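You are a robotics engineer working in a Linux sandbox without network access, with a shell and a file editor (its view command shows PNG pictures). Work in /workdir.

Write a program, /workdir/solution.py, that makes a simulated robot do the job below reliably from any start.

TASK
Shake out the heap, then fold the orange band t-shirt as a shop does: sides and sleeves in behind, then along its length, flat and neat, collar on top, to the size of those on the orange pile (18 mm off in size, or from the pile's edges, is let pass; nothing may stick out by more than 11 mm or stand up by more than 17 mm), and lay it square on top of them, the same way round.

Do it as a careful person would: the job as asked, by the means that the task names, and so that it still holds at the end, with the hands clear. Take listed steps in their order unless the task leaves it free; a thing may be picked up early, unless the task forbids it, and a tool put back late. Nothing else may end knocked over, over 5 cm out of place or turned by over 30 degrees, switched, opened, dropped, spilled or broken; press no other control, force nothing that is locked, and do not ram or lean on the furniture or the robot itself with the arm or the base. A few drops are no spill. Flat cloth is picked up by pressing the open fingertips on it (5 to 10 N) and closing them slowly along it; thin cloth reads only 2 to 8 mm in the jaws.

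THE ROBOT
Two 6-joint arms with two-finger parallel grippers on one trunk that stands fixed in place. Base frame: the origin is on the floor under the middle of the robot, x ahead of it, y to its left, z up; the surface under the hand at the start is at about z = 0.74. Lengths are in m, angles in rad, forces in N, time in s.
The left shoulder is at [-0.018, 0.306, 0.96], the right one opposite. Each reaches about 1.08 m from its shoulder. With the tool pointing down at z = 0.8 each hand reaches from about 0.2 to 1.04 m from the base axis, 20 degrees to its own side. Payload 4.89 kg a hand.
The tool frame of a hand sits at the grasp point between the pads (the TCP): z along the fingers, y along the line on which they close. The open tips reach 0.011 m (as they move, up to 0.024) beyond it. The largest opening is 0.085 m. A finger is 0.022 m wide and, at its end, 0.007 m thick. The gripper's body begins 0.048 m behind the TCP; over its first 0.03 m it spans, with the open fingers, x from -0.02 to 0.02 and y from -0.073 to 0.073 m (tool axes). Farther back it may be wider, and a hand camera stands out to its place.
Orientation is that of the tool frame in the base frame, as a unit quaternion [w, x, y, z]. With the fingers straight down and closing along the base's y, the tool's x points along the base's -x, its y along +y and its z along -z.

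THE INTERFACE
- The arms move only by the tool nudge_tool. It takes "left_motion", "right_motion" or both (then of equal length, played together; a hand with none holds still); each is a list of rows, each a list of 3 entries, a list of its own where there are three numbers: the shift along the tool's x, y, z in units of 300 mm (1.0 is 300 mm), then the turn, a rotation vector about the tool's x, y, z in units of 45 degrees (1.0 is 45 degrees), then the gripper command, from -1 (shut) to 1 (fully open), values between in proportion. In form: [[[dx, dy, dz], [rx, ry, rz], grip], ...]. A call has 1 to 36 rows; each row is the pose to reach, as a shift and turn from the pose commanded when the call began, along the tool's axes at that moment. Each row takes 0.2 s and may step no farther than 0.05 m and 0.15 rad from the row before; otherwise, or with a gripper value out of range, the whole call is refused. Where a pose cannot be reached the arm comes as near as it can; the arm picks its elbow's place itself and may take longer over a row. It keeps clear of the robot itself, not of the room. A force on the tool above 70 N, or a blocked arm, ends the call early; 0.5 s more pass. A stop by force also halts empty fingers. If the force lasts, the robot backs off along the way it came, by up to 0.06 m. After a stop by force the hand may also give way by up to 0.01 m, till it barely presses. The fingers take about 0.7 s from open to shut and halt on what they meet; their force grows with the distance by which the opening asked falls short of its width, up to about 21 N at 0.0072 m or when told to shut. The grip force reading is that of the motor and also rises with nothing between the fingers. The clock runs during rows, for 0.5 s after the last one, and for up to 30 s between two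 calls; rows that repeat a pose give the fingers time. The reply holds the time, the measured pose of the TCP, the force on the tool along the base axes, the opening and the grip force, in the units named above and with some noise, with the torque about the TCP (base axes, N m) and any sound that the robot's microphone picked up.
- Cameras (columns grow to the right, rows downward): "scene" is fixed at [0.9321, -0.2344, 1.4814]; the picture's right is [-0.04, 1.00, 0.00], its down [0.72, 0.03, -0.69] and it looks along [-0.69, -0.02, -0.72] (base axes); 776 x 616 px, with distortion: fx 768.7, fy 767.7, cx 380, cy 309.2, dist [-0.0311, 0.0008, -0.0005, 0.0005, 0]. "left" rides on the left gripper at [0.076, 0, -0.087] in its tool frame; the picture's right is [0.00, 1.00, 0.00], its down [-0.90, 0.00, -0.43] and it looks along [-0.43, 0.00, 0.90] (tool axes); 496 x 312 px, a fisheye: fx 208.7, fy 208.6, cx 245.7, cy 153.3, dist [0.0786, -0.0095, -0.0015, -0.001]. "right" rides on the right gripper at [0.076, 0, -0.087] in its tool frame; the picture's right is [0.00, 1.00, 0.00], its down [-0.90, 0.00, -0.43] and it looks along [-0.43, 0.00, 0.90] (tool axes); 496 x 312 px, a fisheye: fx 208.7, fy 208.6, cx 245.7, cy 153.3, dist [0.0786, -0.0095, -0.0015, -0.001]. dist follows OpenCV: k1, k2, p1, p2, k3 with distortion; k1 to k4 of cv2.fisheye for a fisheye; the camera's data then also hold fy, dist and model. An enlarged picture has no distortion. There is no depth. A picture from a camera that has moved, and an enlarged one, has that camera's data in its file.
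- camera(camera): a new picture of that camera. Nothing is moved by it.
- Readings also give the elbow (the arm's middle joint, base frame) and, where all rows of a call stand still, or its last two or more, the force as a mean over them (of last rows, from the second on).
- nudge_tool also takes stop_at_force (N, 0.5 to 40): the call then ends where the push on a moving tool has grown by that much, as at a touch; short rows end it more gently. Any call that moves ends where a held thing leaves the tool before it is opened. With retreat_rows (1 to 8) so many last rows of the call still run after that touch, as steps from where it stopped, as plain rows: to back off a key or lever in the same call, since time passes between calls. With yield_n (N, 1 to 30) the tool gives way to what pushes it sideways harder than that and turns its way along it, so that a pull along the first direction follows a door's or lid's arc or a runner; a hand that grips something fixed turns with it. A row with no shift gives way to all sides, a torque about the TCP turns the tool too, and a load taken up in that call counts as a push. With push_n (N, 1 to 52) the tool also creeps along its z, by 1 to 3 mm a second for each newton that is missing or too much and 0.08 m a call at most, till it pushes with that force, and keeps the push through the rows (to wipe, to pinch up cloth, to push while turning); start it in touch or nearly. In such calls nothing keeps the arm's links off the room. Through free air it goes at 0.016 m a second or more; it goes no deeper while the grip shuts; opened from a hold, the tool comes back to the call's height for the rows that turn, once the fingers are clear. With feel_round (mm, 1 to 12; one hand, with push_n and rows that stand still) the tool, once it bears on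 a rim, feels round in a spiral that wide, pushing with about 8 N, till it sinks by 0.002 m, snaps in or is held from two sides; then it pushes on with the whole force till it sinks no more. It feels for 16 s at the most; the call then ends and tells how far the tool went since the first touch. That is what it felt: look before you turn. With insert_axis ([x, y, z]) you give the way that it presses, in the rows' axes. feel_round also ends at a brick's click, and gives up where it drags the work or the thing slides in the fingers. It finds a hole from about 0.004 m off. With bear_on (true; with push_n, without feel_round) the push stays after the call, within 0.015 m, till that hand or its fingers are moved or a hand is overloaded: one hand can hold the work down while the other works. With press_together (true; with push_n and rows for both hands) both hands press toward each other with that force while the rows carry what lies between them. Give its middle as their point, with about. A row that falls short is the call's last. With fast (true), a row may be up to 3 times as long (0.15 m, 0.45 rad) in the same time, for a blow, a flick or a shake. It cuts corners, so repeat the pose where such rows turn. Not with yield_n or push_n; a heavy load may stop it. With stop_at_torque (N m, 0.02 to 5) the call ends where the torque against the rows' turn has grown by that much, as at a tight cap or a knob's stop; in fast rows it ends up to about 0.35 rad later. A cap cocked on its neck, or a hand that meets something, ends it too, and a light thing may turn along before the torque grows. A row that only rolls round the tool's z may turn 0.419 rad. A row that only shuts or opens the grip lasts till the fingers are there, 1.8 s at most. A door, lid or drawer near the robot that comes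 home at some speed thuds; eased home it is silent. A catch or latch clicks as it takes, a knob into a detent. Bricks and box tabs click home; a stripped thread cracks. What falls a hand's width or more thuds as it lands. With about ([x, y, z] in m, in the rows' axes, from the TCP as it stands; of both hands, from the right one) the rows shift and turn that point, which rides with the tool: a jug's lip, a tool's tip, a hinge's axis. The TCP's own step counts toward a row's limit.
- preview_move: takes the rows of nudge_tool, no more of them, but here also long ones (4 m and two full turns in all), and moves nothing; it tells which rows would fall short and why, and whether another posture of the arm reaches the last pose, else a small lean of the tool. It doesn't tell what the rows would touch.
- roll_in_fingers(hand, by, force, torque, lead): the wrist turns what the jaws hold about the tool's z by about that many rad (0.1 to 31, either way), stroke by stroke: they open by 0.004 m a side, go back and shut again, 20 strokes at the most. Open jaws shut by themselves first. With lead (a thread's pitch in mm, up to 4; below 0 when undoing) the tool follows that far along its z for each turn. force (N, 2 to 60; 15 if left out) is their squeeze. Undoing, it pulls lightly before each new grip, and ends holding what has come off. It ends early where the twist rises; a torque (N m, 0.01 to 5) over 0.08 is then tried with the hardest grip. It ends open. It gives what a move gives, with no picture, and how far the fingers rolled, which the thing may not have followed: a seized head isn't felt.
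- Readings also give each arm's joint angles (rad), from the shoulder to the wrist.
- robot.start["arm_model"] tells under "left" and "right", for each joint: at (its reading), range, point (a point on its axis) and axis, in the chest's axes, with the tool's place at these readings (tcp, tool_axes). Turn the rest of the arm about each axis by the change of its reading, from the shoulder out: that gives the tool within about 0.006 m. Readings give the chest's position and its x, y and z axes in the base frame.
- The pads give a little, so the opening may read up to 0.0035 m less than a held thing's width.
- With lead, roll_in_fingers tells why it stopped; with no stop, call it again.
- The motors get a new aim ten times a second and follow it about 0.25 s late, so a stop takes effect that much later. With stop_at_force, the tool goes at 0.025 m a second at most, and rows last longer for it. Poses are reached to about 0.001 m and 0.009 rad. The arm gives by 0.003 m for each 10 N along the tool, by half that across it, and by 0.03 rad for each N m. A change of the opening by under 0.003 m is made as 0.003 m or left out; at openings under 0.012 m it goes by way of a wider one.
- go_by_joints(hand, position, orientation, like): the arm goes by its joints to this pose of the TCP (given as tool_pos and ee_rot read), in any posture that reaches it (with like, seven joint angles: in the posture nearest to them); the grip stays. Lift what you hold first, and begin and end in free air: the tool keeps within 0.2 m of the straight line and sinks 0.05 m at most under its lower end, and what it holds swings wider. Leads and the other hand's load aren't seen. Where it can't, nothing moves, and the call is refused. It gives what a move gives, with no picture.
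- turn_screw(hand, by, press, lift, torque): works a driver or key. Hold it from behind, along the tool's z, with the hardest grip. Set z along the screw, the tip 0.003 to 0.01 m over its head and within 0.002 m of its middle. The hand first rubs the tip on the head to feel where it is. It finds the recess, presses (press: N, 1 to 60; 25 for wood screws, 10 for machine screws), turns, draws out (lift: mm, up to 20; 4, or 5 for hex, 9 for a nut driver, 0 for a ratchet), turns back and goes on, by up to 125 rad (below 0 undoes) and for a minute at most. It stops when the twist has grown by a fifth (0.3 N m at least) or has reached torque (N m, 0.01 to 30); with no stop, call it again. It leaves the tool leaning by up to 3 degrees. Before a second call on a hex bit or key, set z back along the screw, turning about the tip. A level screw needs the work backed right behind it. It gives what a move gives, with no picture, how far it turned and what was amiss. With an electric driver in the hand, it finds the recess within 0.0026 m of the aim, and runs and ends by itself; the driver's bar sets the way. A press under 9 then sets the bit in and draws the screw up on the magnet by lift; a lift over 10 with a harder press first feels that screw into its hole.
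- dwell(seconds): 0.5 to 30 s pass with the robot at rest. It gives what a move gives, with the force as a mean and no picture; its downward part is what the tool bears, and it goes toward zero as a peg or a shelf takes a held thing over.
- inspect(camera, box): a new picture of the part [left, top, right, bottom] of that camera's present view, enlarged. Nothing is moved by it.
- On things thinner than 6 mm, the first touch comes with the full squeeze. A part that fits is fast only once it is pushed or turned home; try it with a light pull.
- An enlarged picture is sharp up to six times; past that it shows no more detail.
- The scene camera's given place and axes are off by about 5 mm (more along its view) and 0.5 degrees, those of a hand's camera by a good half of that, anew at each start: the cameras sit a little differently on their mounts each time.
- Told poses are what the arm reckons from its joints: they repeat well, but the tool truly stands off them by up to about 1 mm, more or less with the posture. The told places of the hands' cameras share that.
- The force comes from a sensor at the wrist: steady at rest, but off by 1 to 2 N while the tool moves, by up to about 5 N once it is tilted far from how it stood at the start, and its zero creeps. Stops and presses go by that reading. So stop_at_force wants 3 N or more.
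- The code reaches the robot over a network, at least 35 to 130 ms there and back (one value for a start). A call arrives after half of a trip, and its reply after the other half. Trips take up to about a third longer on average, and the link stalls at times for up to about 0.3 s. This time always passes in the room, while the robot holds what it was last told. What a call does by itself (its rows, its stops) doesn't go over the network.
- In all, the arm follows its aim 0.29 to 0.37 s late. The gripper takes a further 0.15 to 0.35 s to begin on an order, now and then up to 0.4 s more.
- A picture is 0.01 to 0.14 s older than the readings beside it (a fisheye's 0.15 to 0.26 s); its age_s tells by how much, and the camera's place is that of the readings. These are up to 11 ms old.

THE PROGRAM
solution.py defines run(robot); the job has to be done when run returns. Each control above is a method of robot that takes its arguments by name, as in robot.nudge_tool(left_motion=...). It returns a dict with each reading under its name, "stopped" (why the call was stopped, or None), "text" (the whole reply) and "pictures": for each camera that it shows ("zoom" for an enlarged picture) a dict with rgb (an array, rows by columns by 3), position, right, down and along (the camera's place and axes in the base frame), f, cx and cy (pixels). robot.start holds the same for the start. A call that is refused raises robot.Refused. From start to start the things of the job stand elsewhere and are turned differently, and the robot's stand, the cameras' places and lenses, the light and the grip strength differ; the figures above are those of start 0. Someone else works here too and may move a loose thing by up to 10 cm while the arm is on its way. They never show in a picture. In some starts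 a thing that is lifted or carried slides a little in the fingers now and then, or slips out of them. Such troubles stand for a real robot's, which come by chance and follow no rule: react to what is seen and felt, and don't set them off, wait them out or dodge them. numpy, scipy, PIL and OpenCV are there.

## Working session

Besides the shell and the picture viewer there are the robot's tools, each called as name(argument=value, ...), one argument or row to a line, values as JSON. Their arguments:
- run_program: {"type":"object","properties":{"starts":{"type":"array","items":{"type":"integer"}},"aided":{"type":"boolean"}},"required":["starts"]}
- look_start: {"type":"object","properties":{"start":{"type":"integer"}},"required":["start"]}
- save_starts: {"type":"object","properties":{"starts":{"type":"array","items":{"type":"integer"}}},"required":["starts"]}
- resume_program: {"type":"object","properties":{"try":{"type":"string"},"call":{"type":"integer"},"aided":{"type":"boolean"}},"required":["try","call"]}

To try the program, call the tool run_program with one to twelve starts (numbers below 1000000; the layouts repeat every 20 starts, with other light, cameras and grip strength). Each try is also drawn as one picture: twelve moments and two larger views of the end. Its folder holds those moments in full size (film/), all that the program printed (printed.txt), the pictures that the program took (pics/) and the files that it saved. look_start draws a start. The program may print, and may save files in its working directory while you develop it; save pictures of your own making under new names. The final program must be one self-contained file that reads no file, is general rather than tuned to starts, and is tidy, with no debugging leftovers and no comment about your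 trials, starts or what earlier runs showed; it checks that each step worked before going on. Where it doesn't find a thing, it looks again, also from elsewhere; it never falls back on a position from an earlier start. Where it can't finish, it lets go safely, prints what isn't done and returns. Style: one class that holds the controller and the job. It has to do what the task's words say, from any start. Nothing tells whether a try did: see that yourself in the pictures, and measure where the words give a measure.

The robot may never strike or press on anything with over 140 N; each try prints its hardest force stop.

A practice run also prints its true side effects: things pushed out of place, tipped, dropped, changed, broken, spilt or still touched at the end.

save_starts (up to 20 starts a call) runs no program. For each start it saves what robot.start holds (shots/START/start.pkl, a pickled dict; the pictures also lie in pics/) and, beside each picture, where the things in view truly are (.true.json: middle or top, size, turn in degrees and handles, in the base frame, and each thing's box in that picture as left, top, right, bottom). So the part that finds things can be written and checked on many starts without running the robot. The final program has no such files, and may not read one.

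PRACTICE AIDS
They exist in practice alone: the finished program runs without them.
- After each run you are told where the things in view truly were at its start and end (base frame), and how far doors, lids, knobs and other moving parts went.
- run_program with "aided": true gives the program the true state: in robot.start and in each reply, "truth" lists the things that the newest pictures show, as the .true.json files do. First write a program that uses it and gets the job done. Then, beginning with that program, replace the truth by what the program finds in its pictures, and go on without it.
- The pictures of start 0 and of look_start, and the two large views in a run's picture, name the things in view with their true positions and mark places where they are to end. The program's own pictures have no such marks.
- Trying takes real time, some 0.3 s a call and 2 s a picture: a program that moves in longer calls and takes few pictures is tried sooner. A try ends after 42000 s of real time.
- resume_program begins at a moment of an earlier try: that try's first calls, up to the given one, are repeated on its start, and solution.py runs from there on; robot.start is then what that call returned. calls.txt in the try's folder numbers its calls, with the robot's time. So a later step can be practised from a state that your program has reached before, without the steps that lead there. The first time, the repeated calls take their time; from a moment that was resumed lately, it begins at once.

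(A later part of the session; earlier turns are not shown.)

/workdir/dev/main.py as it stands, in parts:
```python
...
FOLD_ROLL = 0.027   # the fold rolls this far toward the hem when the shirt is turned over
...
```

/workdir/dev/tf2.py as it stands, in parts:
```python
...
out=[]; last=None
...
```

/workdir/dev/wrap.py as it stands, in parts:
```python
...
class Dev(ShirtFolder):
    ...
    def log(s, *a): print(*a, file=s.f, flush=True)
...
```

View /workdir/dev/o.png

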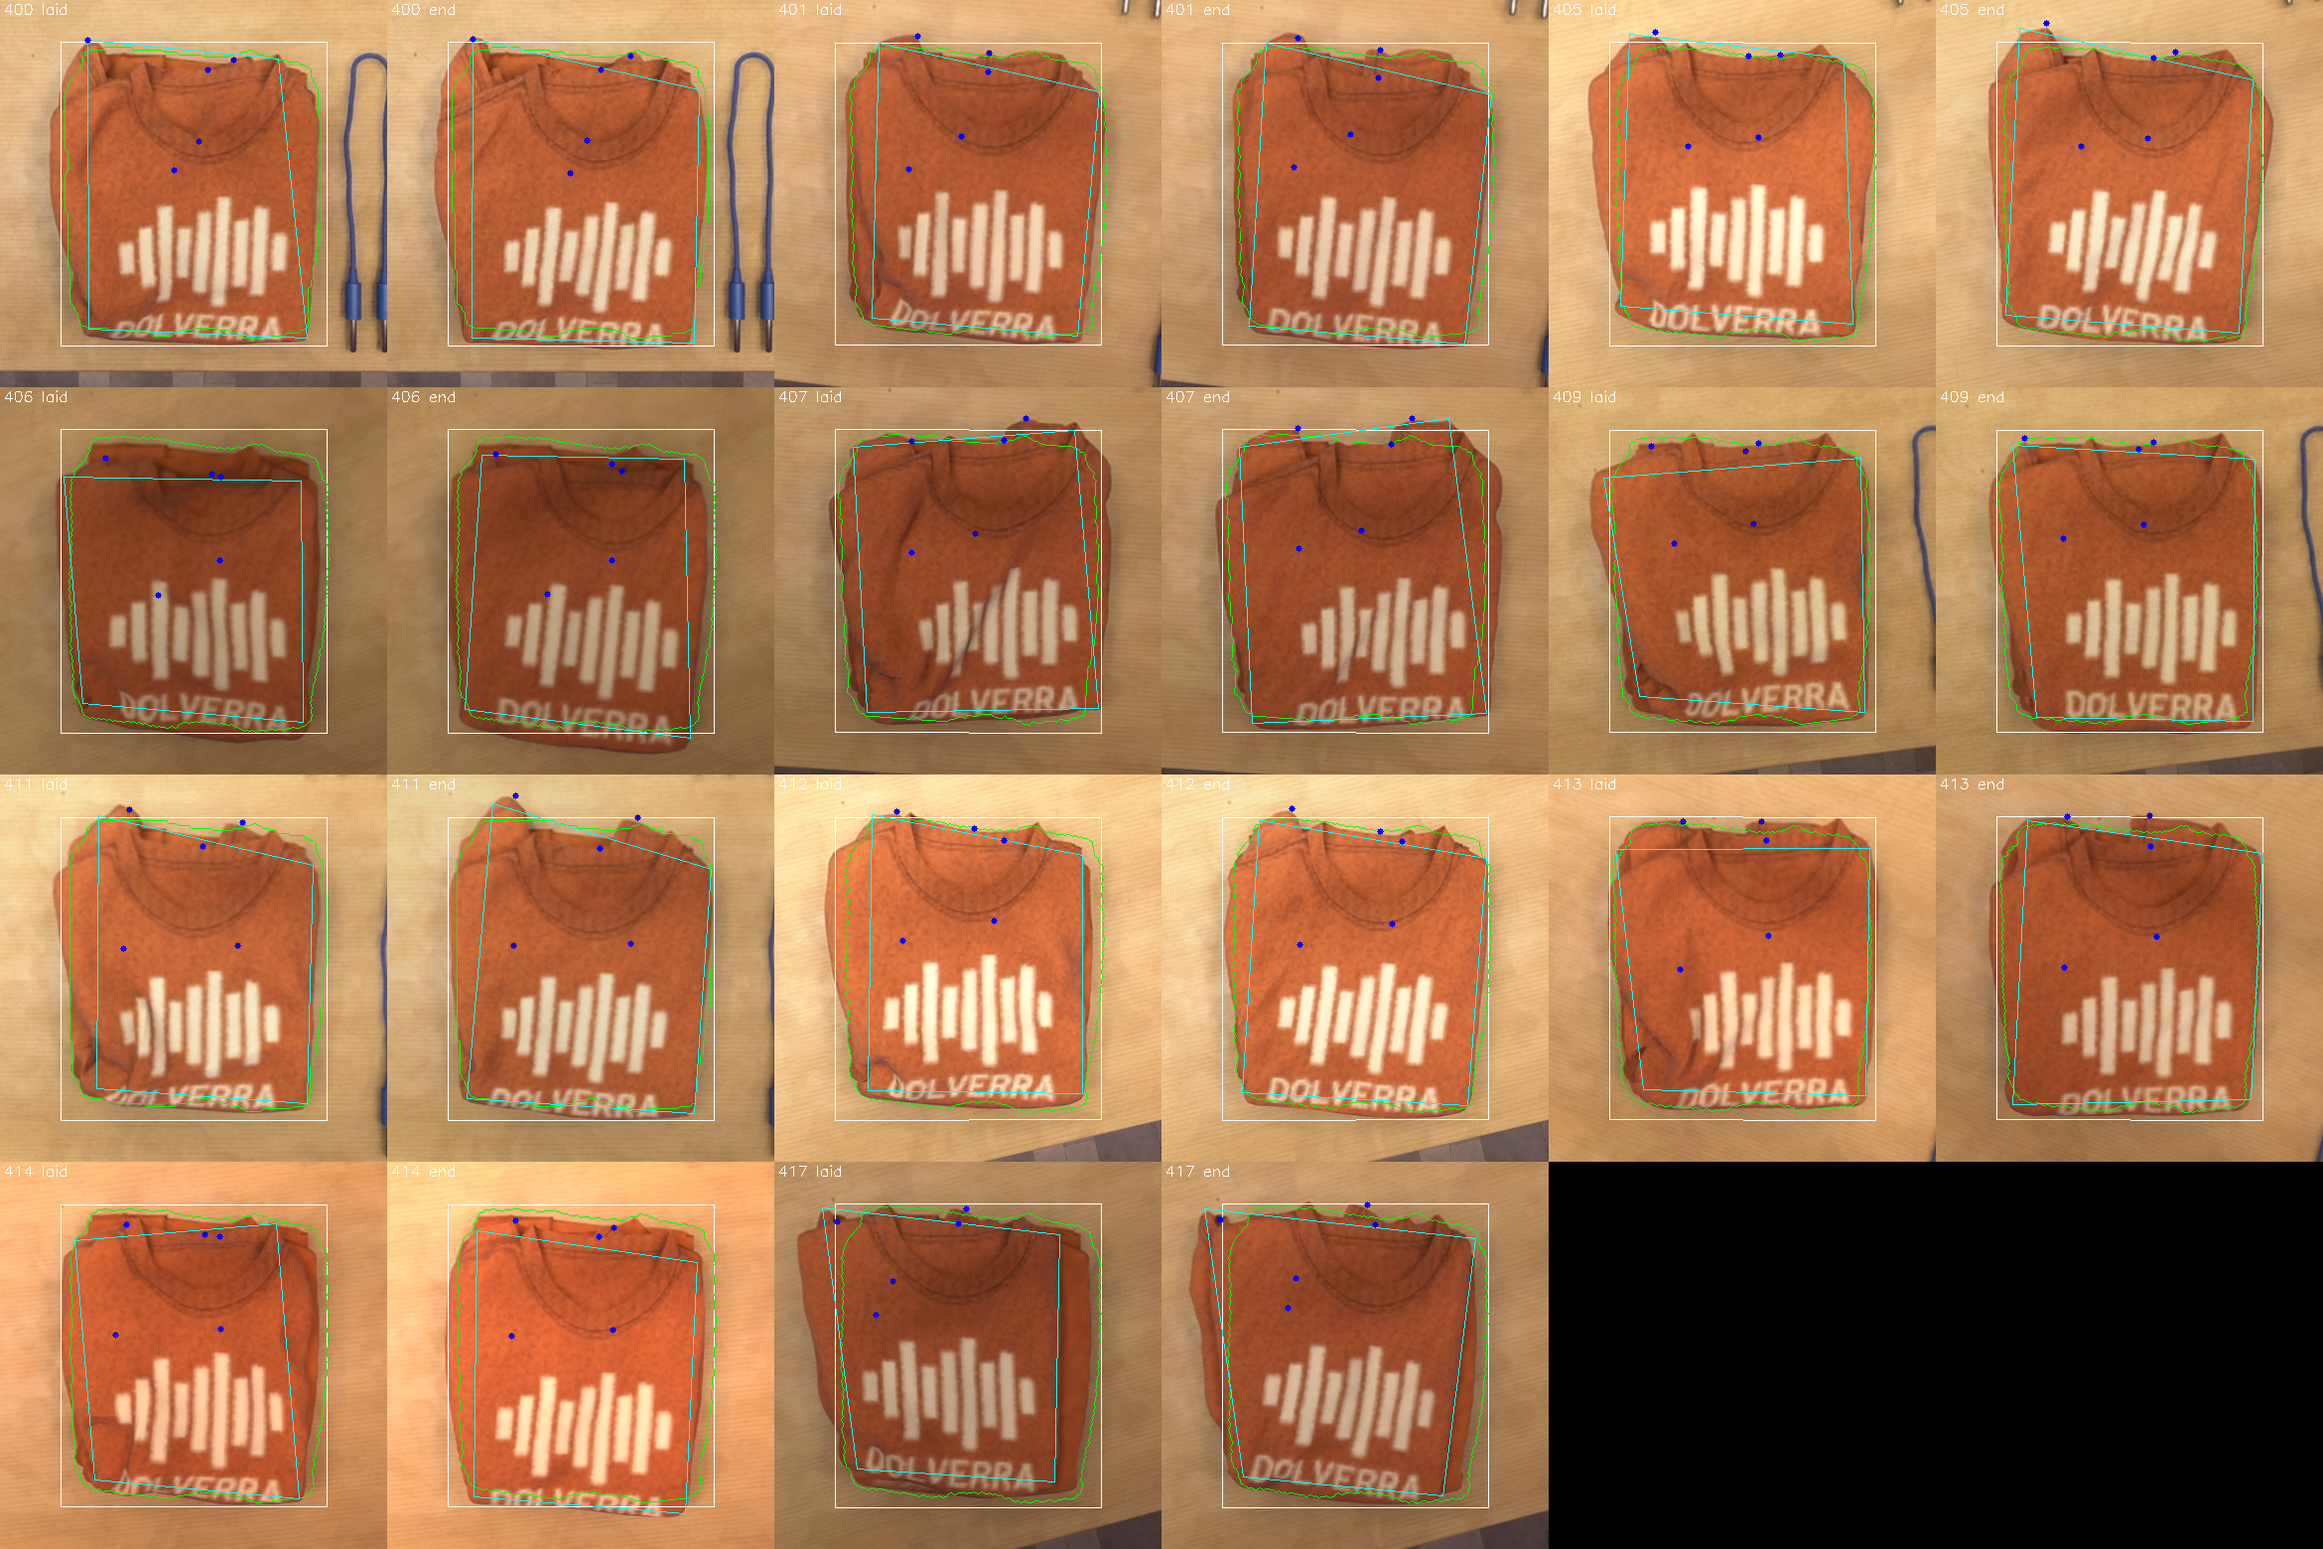

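```bash
cd /workdir
grep -v "insp\|prev" runs/017_start408/log.txt | cut -c1-230 | tail -42; python3 dev/tile.py 5 400 runs/017_start408/v_[0-9].png runs/017_start408/v_1?.png 2>&1 | tail -1; cat dev/tile.py
```

```text
    == 4 lay_by_hem pic 50 0.1723 {"own_corners": [[0.499,-0.024,0.753],[0.833,-0.02,0.755],[0.922,-0.392,0.749],[0.469,-0.33,0.746]],"neck": [0.677,-0.487,0.742],"lies_open": 0.95,"top_z": 0.772,"corners": [[0.5,-0.017,0.746],[0.
    hem [ 0.67  -0.014] 270 down [15.0, 62.0, 18.0]
#51 [3399] t=97.1 nudg pinch<fold_side(7)  l [0.843,-0.033,0.765] F[-0.7,0.3,2.4] w0.04 | r [0.929,-0.394,0.766] F[-0.7,-1.2,3.0] w0.0396
#52 [3481] t=99.2 nudg pinch<fold_side(7)  l [0.828,-0.035,0.767] F[1.0,0.6,5.3] w0.0028 | r [0.914,-0.394,0.768] F[2.0,-0.2,5.5] w0.0036
#53 [3681] t=103.1 nudg fold_side<fold_and_stack(11)  l [0.671,-0.041,0.775] F[-1.3,1.5,0.0] w0.0024 | r [0.615,-0.405,0.778] F[-0.1,0.7,0.7] w0.0032
#54 [3788] t=105.8 nudg let_go<fold_side(7)  l [0.63,-0.042,0.813] F[-0.7,0.9,-0.9] w0.0444 | r [0.573,-0.406,0.817] F[-0.2,0.9,-0.7] w0.0452
#55 [3796] t=107.7 nudg hover<look_for_shirt(6)  l [0.5,0.2,1.009] F[-0.3,-0.4,-0.9] w0.0852 | r [0.659,-0.26,1.281] F[0.2,-0.6,-1.3] w0.0848
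    == 5 fold_side pic 57 0.1245 {"own_corners": [[0.502,-0.014,0.751],[0.669,-0.023,0.749],[0.601,-0.381,0.754],[0.469,-0.328,0.746]],"neck": [0.678,-0.486,0.742],"lies_open": 0.68,"top_z": 0.774,"corners": [[0.505,-0.009,0.744],
    sides [[-4, -1, 0, 0, -1]] collar 16
#58 [3833] t=110.2 nudg pinch<fold_side(7)  l [0.501,-0.026,0.765] F[-1.9,1.5,4.7] w0.04 | r [0.467,-0.354,0.765] F[-0.1,-0.8,1.0] w0.0404
#59 [3983] t=113.0 nudg pinch<fold_side(7)  l [0.516,-0.027,0.766] F[-1.7,-0.1,2.0] w0.0024 | r [0.483,-0.355,0.767] F[-1.9,-0.2,9.1] w0.0028
#60 [4188] t=116.3 nudg fold_side<fold_and_stack(13)  l [0.668,-0.033,0.775] F[0.3,-3.5,0.0] w0.0024 | r [0.695,-0.404,0.782] F[-0.3,1.6,-0.3] w0.0028
#61 [4334] t=119.0 nudg let_go<fold_side(7)  l [0.709,-0.035,0.813] F[-0.8,-0.8,-0.3] w0.0452 | r [0.737,-0.406,0.821] F[-0.5,-1.3,-1.1] w0.0448
#62 [4352] t=121.8 nudg hover<look_for_shirt(6)  l [0.501,0.199,1.01] F[-1.2,0.1,-0.6] w0.0852 | r [0.66,-0.26,1.28] F[0.0,-0.3,-0.3] w0.0848
    == 6 fold_side pic 64 0.0725 {"own_corners": [[0.702,-0.04,0.759],[0.67,-0.047,0.746],[0.618,-0.399,0.759],[0.682,-0.368,0.768]],"neck": [0.672,-0.495,0.742],"lies_open": 0.41,"top_z": 0.79,"corners": [[0.614,-0.018,0.742],[0.
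    CHECK FAILED a side fold is not straight
    sides [[-22, -33, -29, -16, -7], [0, 2, -2, -11, -19]] collar 23
    == C fold_side pic 64 0.0725 {"own_corners": [[0.702,-0.04,0.759],[0.67,-0.047,0.746],[0.618,-0.399,0.759],[0.682,-0.368,0.768]],"neck": [0.672,-0.495,0.742],"lies_open": 0.41,"top_z": 0.79,"corners": [[0.614,-0.018,0.742],[0.
#65 [4426] t=124.8 nudg pinch<fold_length(5)  l [0.638,-0.024,0.765] F[-0.3,-0.5,0.2] w0.0464 | r [0.66,-0.26,1.28] F[0.0,-0.3,-0.7] w0.0848
#66 [4609] t=127.5 nudg pinch<fold_length(7)  l [0.638,-0.035,0.766] F[0.2,-0.9,4.5] w0.0028 | r [0.66,-0.26,1.28] F[-0.1,-0.4,0.0] w0.0848
#67 [4689] t=128.9 nudg fold_length<fold_length(2)  l [0.629,-0.038,0.77] F[-0.8,0.9,0.5] w0.0024 | r [0.66,-0.26,1.28] F[0.7,-0.4,-0.7] w0.0848
#68 [4777] t=130.8 nudg pinch<fold_length(6)  l [0.629,-0.038,0.77] F[-0.7,-0.6,0.5] w0.0024 | r [0.728,-0.324,0.769] F[-1.5,-0.6,6.5] w0.0464
#69 [4915] t=133.3 nudg pinch<fold_length(7)  l [0.629,-0.038,0.771] F[-1.1,-0.7,-0.3] w0.0024 | r [0.728,-0.335,0.77] F[0.4,1.0,7.2] w0.0048
#70 [5121] t=137.5 nudg fold_length<fold_length(17)  l [0.63,-0.128,0.952] F[-0.7,0.3,-1.5] w0.0024 | r [0.737,-0.141,0.77] F[0.3,-3.2,8.4] w0.0044
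    collar [ -0. 478.] was 478 true move [ 44. -54.] call 73
#74 [5265] t=139.6 nudg fold_length<fold_length(14)  l [0.624,-0.169,0.956] F[0.0,-0.9,-1.6] w0.0024 | r [0.736,-0.148,0.77] F[-0.1,2.2,7.7] w0.004
    ! ['left hand out of reach, approached as far as the arm can: row 5 (row 5: the arm would meet the other arm; short by 0.01 m and 0.192 rad)']
    SETBACK None
#75 [5350] t=141.3 nudg put_down<put_down(7) STOP l [0.624,-0.17,0.956] F[0.2,-1.1,-0.6] w0.0852 | r [0.736,-0.148,0.77] F[-0.4,-0.4,1.7] w0.0044
    ! ['left hand out of reach, approached as far as the arm can: row 2 (row 2: the arm would meet the other arm; short by 0.033 m and 0.0 rad)', 'stopped in row 2 (left hand): the arm was blocked (arm near the other arm); the com
    SETBACK stopped in row 2 (left hand): the arm was blocked (arm near the other arm); the commanded pose is now the measured one
#76 [5502] t=143.6 nudg let_go<put_down(6)  l [0.624,-0.17,0.956] F[1.1,-1.2,-0.6] w0.0852 | r [0.736,-0.148,0.802] F[-0.2,0.0,-1.0] w0.0456
#77 [5543] t=145.3 nudg hover<look_for_shirt(5)  l [0.5,0.2,1.01] F[0.1,0.0,0.5] w0.0852 | r [0.66,-0.26,1.279] F[0.3,-0.6,0.0] w0.0852
    == 7 put_down pic 79 0.0462 {"own_corners": [[0.562,-0.143,0.748],[0.584,-0.154,0.76],[0.64,-0.228,0.756],[0.699,-0.187,0.768]],"neck": [0.71,-0.315,0.742],"lies_open": 0.26,"top_z": 0.796,"corners": [[0.583,-0.101,0.761],[0.6
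#81 [5584] t=147.7 nudg pinch<shake_by_tip(6)  l [0.5,0.2,1.01] F[-1.0,0.3,-0.8] w0.0852 | r [0.635,-0.327,0.766] F[0.3,-0.1,0.9] w0.0444
#82 [5733] t=149.8 nudg pinch<shake_by_tip(7)  l [0.5,0.2,1.011] F[-0.6,0.2,-0.7] w0.0852 | r [0.649,-0.314,0.768] F[-1.9,-2.1,8.5] w0.0036
#83 [5942] t=154.0 nudg shake_and_draw_out<shake_by_tip(12)  l [0.5,0.199,1.011] F[-0.9,0.3,-0.3] w0.0852 | r [0.6,-0.259,1.383] F[0.2,-0.3,-0.7] w0.0032
#84 [6191] t=159.2 nudg shake_and_draw_out<shake_by_tip(18)  l [0.5,0.2,1.01] F[-0.7,0.1,0.2] w0.0852 | r [0.829,-0.61,0.784] F[-0.4,0.2,-0.2] w0.0032
#85 [6231] t=161.5 nudg let_go<shake_and_draw_out(6)  l [0.5,0.2,1.01] F[-1.0,-0.6,-0.6] w0.0852 | r [0.829,-0.61,0.811] F[-0.1,-0.3,-0.4] w0.0452
#86 [6235] t=163.4 nudg hover<look_for_shirt(6)  l [0.5,0.2,1.01] F[-0.9,-0.2,0.1] w0.0852 | r [0.66,-0.259,1.279] F[0.2,0.1,-1.1] w0.0848
    == 8 shake_by_tip pic 88 0.0685 {"own_corners": [[0.739,-0.191,0.742],[0.589,-0.162,0.743],[0.774,-0.387,0.747],[0.844,-0.429,0.749]],"neck": [0.833,-0.548,0.742],"lies_open": 0.4,"top_z": 0.782,"corners": [[0.582,-0.163,0.751
    TIME UP
AttributeError: 'NoneType' object has no attribute 'shape'
import sys,cv2,numpy as np,os
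# tile.py cols size files...
cols,size=int(sys.argv[1]),int(sys.argv[2]); ims=[]
for f in sys.argv[3:]:
    im=cv2.imread(f); k=size/max(im.shape[:2]); im=cv2.resize(im,None,fx=k,fy=k,interpolation=cv2.INTER_AREA); o=np.zeros((size,size,3),np.uint8); o[:im.shape[0],:im.shape[1]]=im[:size,:size]
    cv2.putText(o,f.split('start')[-1].replace('/pics/',':')[:-4],(3,14),0,0.45,(0,255,255),1); ims.append(o)
ims+=[ims[0]*0]*(-len(ims)%cols)
cv2.imwrite('/workdir/dev/o.png',np.vstack([np.hstack(ims[i:i+cols]) for i in range(0,len(ims),cols)]))
```

```bash
cd /workdir; python3 dev/tile.py 6 400 runs/017_start408/v_[1-6].png $(ls -v runs/017_start401/v_[0-9]*.png | tail -n +2 | head -12) $(ls -v runs/017_start417/v_[0-9]*.png | tail -n +2| head -12); for k in 400 401 405 406 407 408 409 411 412 413 414 417; do echo "$k: $(grep -E '^    (== [0-9]|hem|sides)' runs/017_start$k/log.txt | sed -E 's/ pic.*//; s/== [0-9]+ //; s/lay_by_//; s/shake_by_tip/shake/; s/\[ *0\.[0-9]+ +-?0\.[0-9]+ *\]//; s/\.0//g' | tr -s ' ' | tr '\n' '|')"; done
```

```text
400:  start| shake| tips| tips| hem 348 down [165, 140, 1000]| hem| hem 265 down [15, 48, 19]| fold_side| sides [[-7, -1, 1, 0, -2]] collar 12| fold_side| sides [[1, 2, 2, 3, 1], [2, 6, 4, 1, 2]] collar 14| fold_length|
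401:  start| shake| tips| shake| tips| tips| hem 347 down [143, 117, 1000]| hem| hem 268 UP [10, 44, 14]| hem| hem 273 down [10, 45, 16]| fold_side| sides [[-2, 0, 0, 0, 0]] collar 7| fold_side| sides [[1, -1, -6, -4, -2], [0, 2, -1, -5, -7]] collar 13| fold_length|
405:  start| shake| tips| hem 346 UP [103, 78, 13]| hem| hem 265 down [14, 29, 16]| fold_side| sides [[1, 2, 0, -2, -6]] collar 17| fold_side| sides [[0, 2, 2, 5, 8], [-1, 4, 5, 2, 4]] collar 17| fold_length|
406:  start| put_down| shake| tips| tips| hem 346 UP [165, 137, 1000]| hem| hem 266 UP [11, 40, 11]| hem| hem 269 down [11, 42, 17]| fold_side| sides [[-2, 0, 1, -1, -3]] collar 14| fold_side| sides [[0, 1, 0, 0, 2], [-1, 3, 0, -2, -2]] collar 12| fold_length|
407:  start| shake| tips| hem -5 UP [114, 90, 17]| hem| hem 265 down [14, 49, 13]| fold_side| sides [[0, 1, 1, -1, -5]] collar 21| fold_side| sides [[1, 3, 3, 2, 1], [0, 7, 8, 5, -1]] collar 20| fold_length|
408:  start| shake| tips| tips| hem 343 down [124, 100, 20]| hem| hem 270 down [15, 62, 18]| fold_side| sides [[-4, -1, 0, 0, -1]] collar 16| fold_side| sides [[-22, -33, -29, -16, -7], [0, 2, -2, -11, -19]] collar 23| put_down| shake|
409:  start| shake| tips| tips| hem 346 UP [123, 99, 18]| hem| hem 270 down [19, 42, 19]| fold_side| sides [[-16, -7, -1, 0, 0]] collar 17| fold_side| sides [[-3, -2, -1, 0, 0], [-10, -2, 0, -2, -1]] collar 19| fold_length|
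411:  start| shake| tips| tips| hem 343 down [144, 118, 1000]| hem| hem 270 down [13, 27, 13]| fold_side| sides [[-6, -1, 2, 0, -2]] collar 11| fold_side| sides [[-4, 1, 0, 0, -1], [-2, 1, 0, -1, 0]] collar 12| fold_length|
412:  start| shake| tips| tips| hem 343 down [137, 114, 1000]| hem| hem 269 down [15, 39, 15]| fold_side| sides [[-5, 0, 0, -2, 0]] collar 17| fold_side| sides [[-3, 0, 0, 0, 0], [-1, 0, -1, -2, 0]] collar 16| fold_length|
413:  start| shake| tips| hem 346 UP [110, 88, 12]| hem| hem 270 down [15, 53, 15]| fold_side| sides [[0, 1, 1, 0, -1]] collar 18| fold_side| sides [[-1, 0, 1, 1, 1], [-2, 1, 1, 0, 0]] collar 20| fold_length|
414:  start| shake| tips| tips| hem 348 down [131, 108, 6]| hem| hem 273 down [17, 34, 17]| fold_side| sides [[-8, -1, 0, 0, -1]] collar 19| fold_side| sides [[0, 0, -2, 0, 0], [-3, 1, 0, -2, 0]] collar 14| fold_length|
417:  start| shake| tips| shake| tips| tips| hem 341 UP [170, 144, 10]| hem| hem 266 UP [12, 57, 12]| hem| hem 270 down [15, 43, 17]| fold_side| sides [[-4, 0, 1, 0, -1]] collar 6| fold_side| sides [[-3, -4, -3, -4, -3], [-4, 0, -2, -4, -5]] collar 11| fold_length|
```

View /workdir/dev/o.png

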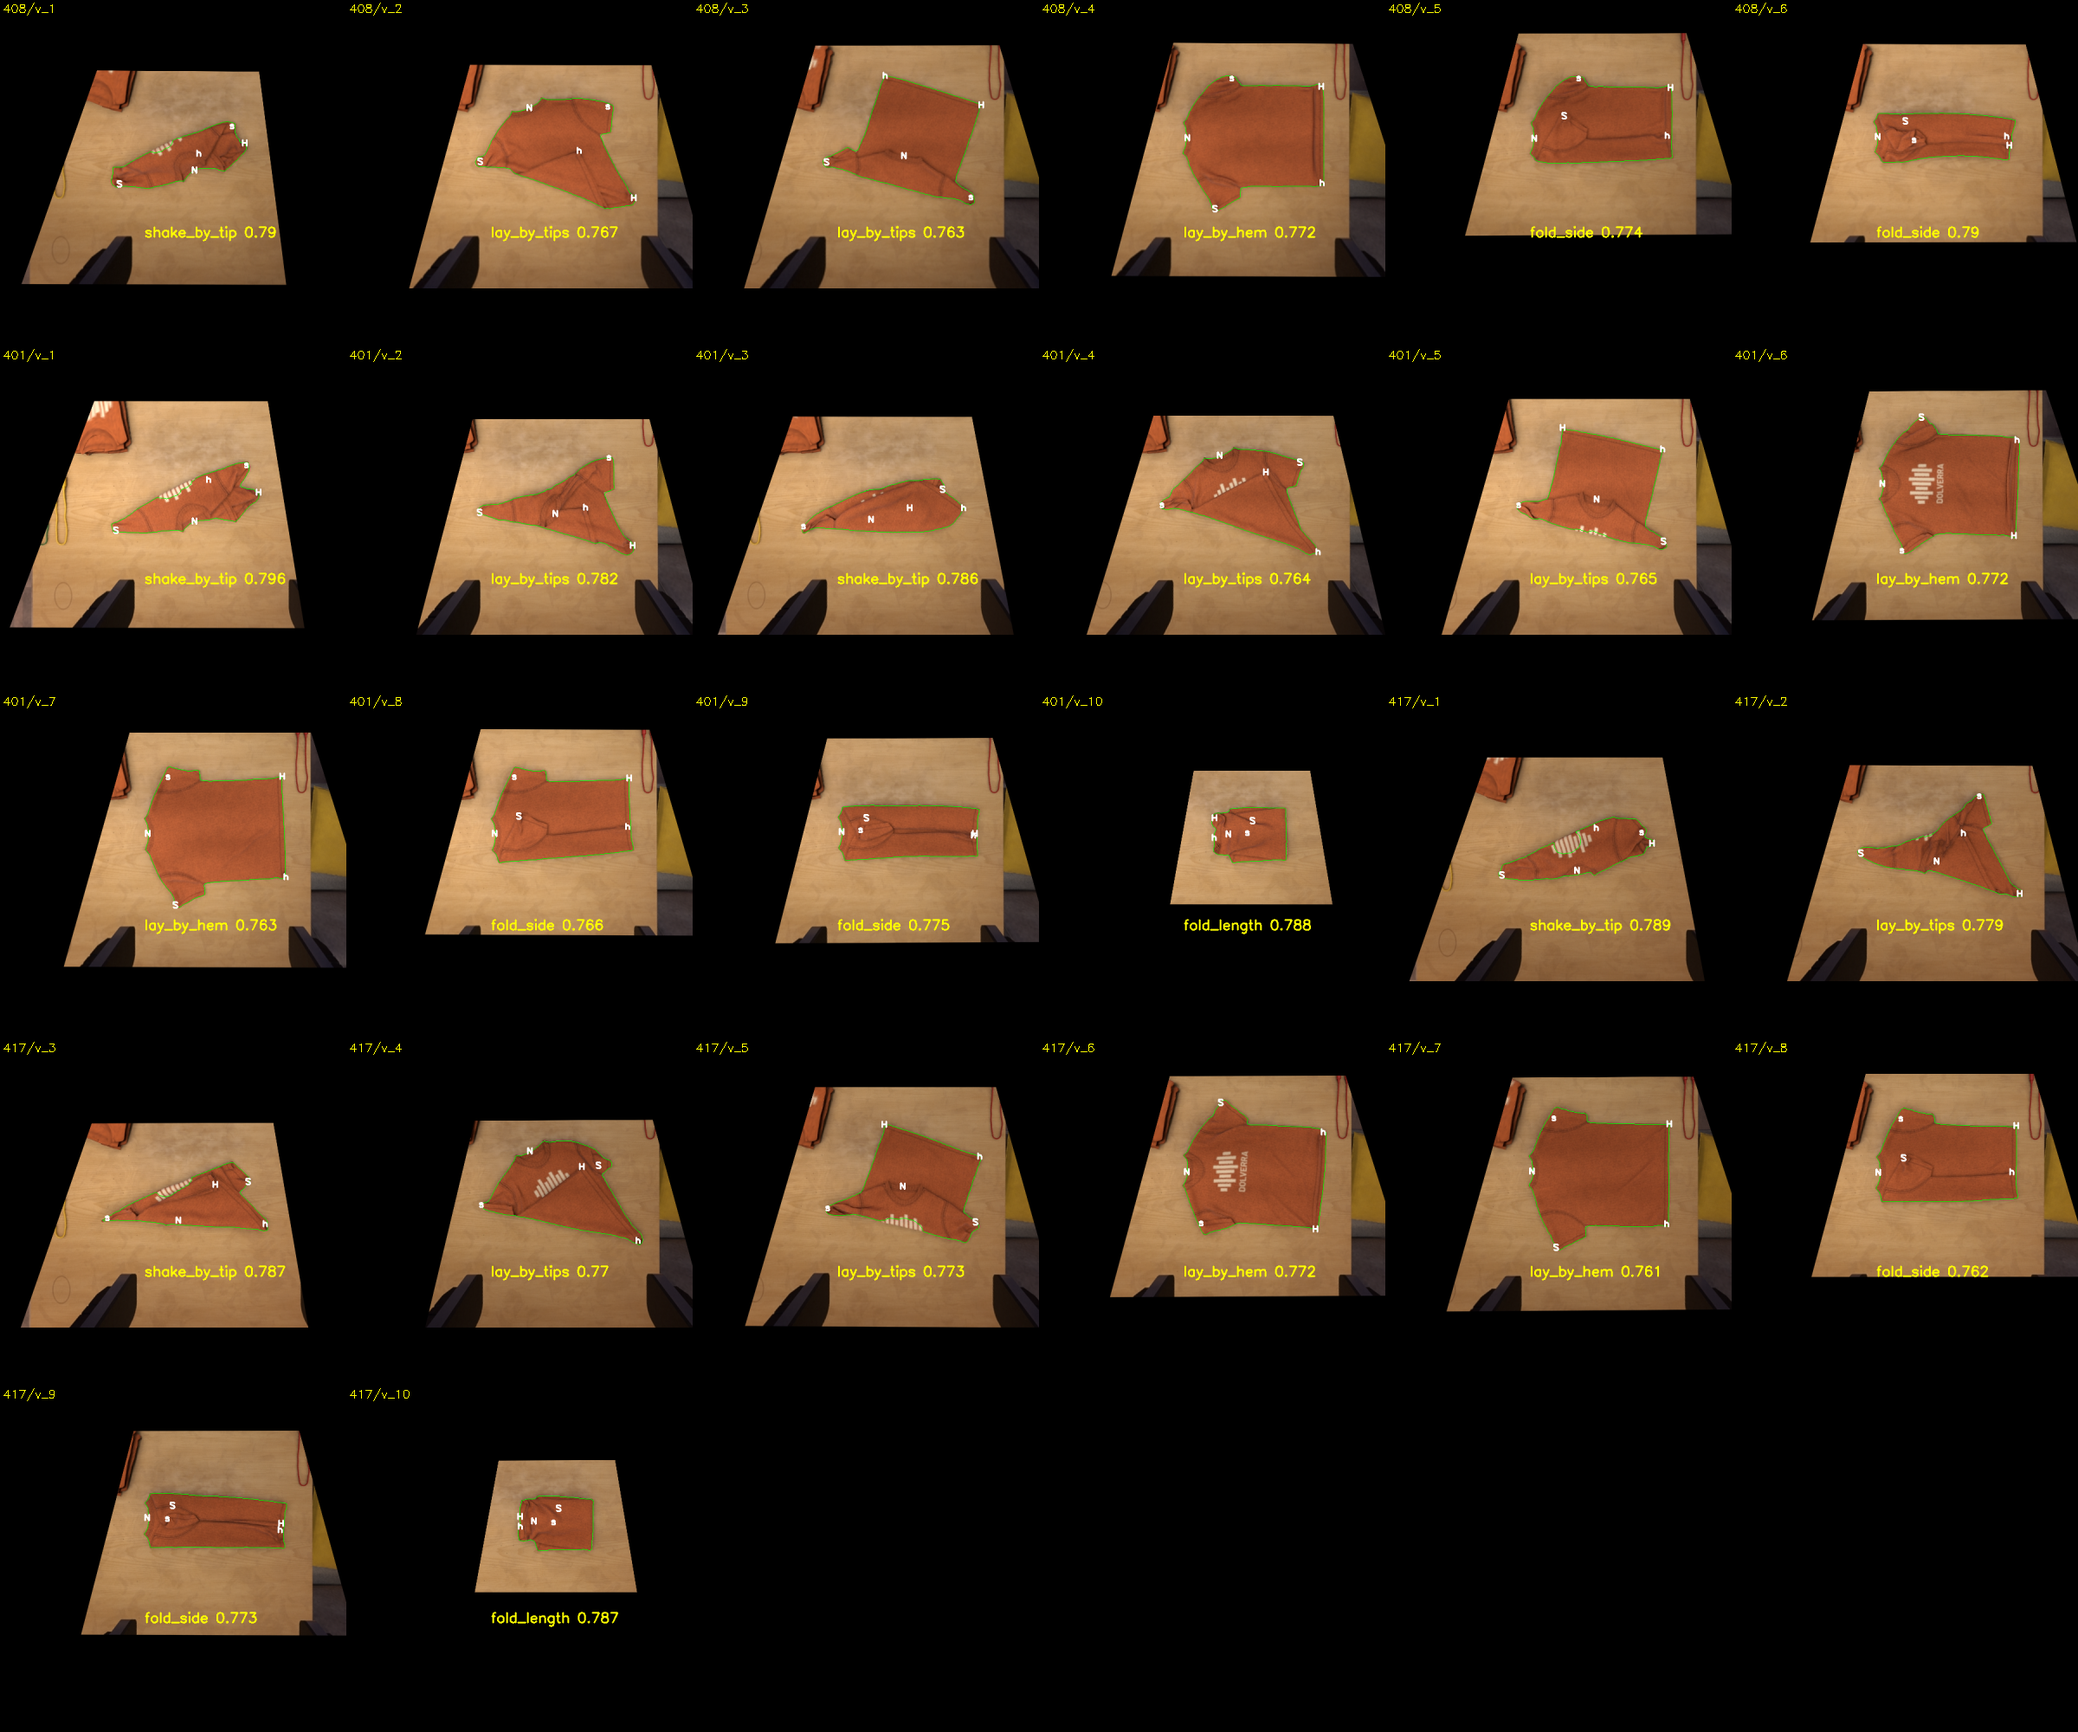

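```bash
cd /workdir; python3 - <<'EOF'
import glob,re
R=[]
for d in sorted(glob.glob('runs/01[4567]_start*')):
    L=open(d+'/log.txt').read().split('\n'); fl=None; out=[]
    for l in L:
        if l.startswith('    hem'): fl=l[l.rindex('['):]
        if l.startswith('    sides') and l.count('[')==3:
            a=eval(l[l.index('['):l.index(']]')+2]); R.append((eval(fl)[1],d[-12:],fl,max(abs(x) for s in a for x in s),l[-9:]))
for r in sorted(R)[-22:]: print(*r[1:])
print(len(R))
EOF
python3 dev/crop.py 017 fold_length 6 0.14 0.15 0.015 0.0008 2>&1 | tail -3; cat dev/crop.py
```

```text
017_start411 [13.0, 27.0, 13.0] 4 collar 12
017_start405 [14.0, 29.0, 16.0] 8 collar 17
017_start414 [17.0, 34.0, 17.0] 3 collar 14
017_start412 [15.0, 39.0, 15.0] 3 collar 16
016_start383 [20.0, 40.0, 19.0] 5 collar 18
016_start397 [15.0, 41.0, 13.0] 4 collar 14
017_start406 [11.0, 42.0, 17.0] 3 collar 12
017_start409 [19.0, 42.0, 19.0] 10 collar 19
016_start381 [13.0, 43.0, 13.0] 3 collar 13
017_start417 [15.0, 43.0, 17.0] 5 collar 11
016_start386 [14.0, 44.0, 21.0] 3 collar 11
017_start401 [10.0, 45.0, 16.0] 7 collar 13
016_start387 [15.0, 48.0, 15.0] 2 collar 11
016_start391 [17.0, 48.0, 20.0] 5 collar 14
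017_start400 [15.0, 48.0, 19.0] 6 collar 14
017_start407 [14.0, 49.0, 13.0] 8 collar 20
017_start413 [15.0, 53.0, 15.0] 2 collar 20
016_start388 [11.0, 58.0, 12.0] 3 collar 10
016_start389 [19.0, 59.0, 20.0] 4 collar 15
016_start392 [21.0, 61.0, 21.0] 3 collar 21
017_start408 [15.0, 62.0, 18.0] 33 collar 23
016_start393 [18.0, 65.0, 17.0] 4 collar 18
23
    if l.startswith('    ==') and l.split()[2]==act: last=pics[i],json.loads(l[l.index('{'):]),l.split()[1]
                                                          ~~~~^^^
IndexError: list index out of range
import sys,cv2,numpy as np,glob,re,json
sys.path.insert(0,'/workdir/dev')
from geo import load,save
import main as M
# crop.py run act cols halfx halfy height [ks]: fine maps of every survey after this act
run,act,cols,hx,hy,h=sys.argv[1],sys.argv[2],int(sys.argv[3]),float(sys.argv[4]),float(sys.argv[5]),float(sys.argv[6]); cell=float(sys.argv[7]) if len(sys.argv)>7 else 0.001; out=[]
def fine(p,c,h):
    lens=np.array([[p["f"],0,p["cx"]],[0,p["f"],p["cy"]],[0,0,1]]); axes=np.array([p["right"],p["down"],p["along"]])
    corner=np.array([c[0]-hx,c[1]-hy,0.74+h])-p["position"]; plane=np.column_stack([(0,cell,0),(cell,0,0),corner])
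    return cv2.warpPerspective(p["rgb"],lens@axes@plane,(int(2*hy/cell),int(2*hx/cell)),flags=cv2.INTER_CUBIC|cv2.WARP_INVERSE_MAP)
for d in sorted(glob.glob(f'/workdir/runs/{run}_start*')):
    pics=sorted(glob.glob(d+'/pics/*_zoom.png')); i=-1; last=None
    for l in open(d+'/log.txt'):
        if l[0]=='#' and ' insp ' in l: i+=1
        if l.startswith('    ==') and l.split()[2]==act: last=pics[i],json.loads(l[l.index('{'):]),l.split()[1]
    if not last: continue
    f,T,n=last; c=np.mean(T['corners'],0); im=fine(load(f),c,h)
    for j,p in enumerate(T['own_corners']+[T['neck']]): 
        q=(int((p[1]-c[1]+hy)/cell),int((p[0]-c[0]+hx)/cell)); cv2.circle(im,q,2,(255,255,255),-1); cv2.putText(im,'HhSsN'[j]+str(round(1000*(p[2]-0.74))),(q[0]+4,q[1]),0,0.4,(255,255,255),1)
    cv2.putText(im,f"{d[-3:]}:{n} top {1000*(T['top_z']-0.74):.0f}",(3,14),0,0.5,(255,255,0),1); out.append(im)
out+=[out[0]*0]*(-len(out)%cols); save('/workdir/dev/o.png',np.vstack([np.hstack(out[i:i+cols]) for i in range(0,len(out),cols)]))
```

```bash
cd /workdir; cat > dev/crop2.py <<'EOF'
import sys,cv2,numpy as np,glob,json
# crop2.py run act cols halfx halfy zoom: crops of the last v_N.png after this act
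run,act,cols,hx,hy,z=sys.argv[1],sys.argv[2],int(sys.argv[3]),*map(float,sys.argv[4:7]); out=[]
for d in sorted(glob.glob(f'/workdir/runs/{run}_start*')):
    last=[l for l in open(d+'/log.txt') if l.startswith('    ==') and l.split()[2]==act]
    if not last: continue
    l=last[-1]; T=json.loads(l[l.index('{'):]); c=np.mean(T['corners'],0); im=cv2.imread(f'{d}/v_{l.split()[1]}.png')
    im=cv2.resize(cv2.getRectSubPix(im,(int(hy/.001),int(hx/.001)),((c[1]+1)/.002,(c[0]-.2)/.002)),None,fx=z,fy=z,interpolation=cv2.INTER_CUBIC)
    cv2.putText(im,f"{d[-3:]} top {1000*(T['top_z']-0.74):.0f}",(3,14),0,0.5,(0,255,255),1); out.append(im)
out+=[out[0]*0]*(-len(out)%cols); cv2.imwrite('/workdir/dev/o.png',np.vstack([np.hstack(out[i:i+cols]) for i in range(0,len(out),cols)]))
EOF
python3 dev/crop2.py 017 fold_length 6 0.14 0.16 2; cp dev/o.png dev/o1.png;  python3 dev/crop2.py 017 lay_by_hem 6 0.3 0.32 1; cp dev/o.png dev/o2.png; python3 dev/crop2.py 017 fold_side 6 0.14 0.32 1; python3 -c "
import cv2,numpy as np
cv2.imwrite('/workdir/dev/o.png',np.vstack([cv2.imread('/workdir/dev/'+f) for f in ('o2.png','o.png','o1.png')]))"; python3 dev/t20.py 017
```

```text
(no output)
```

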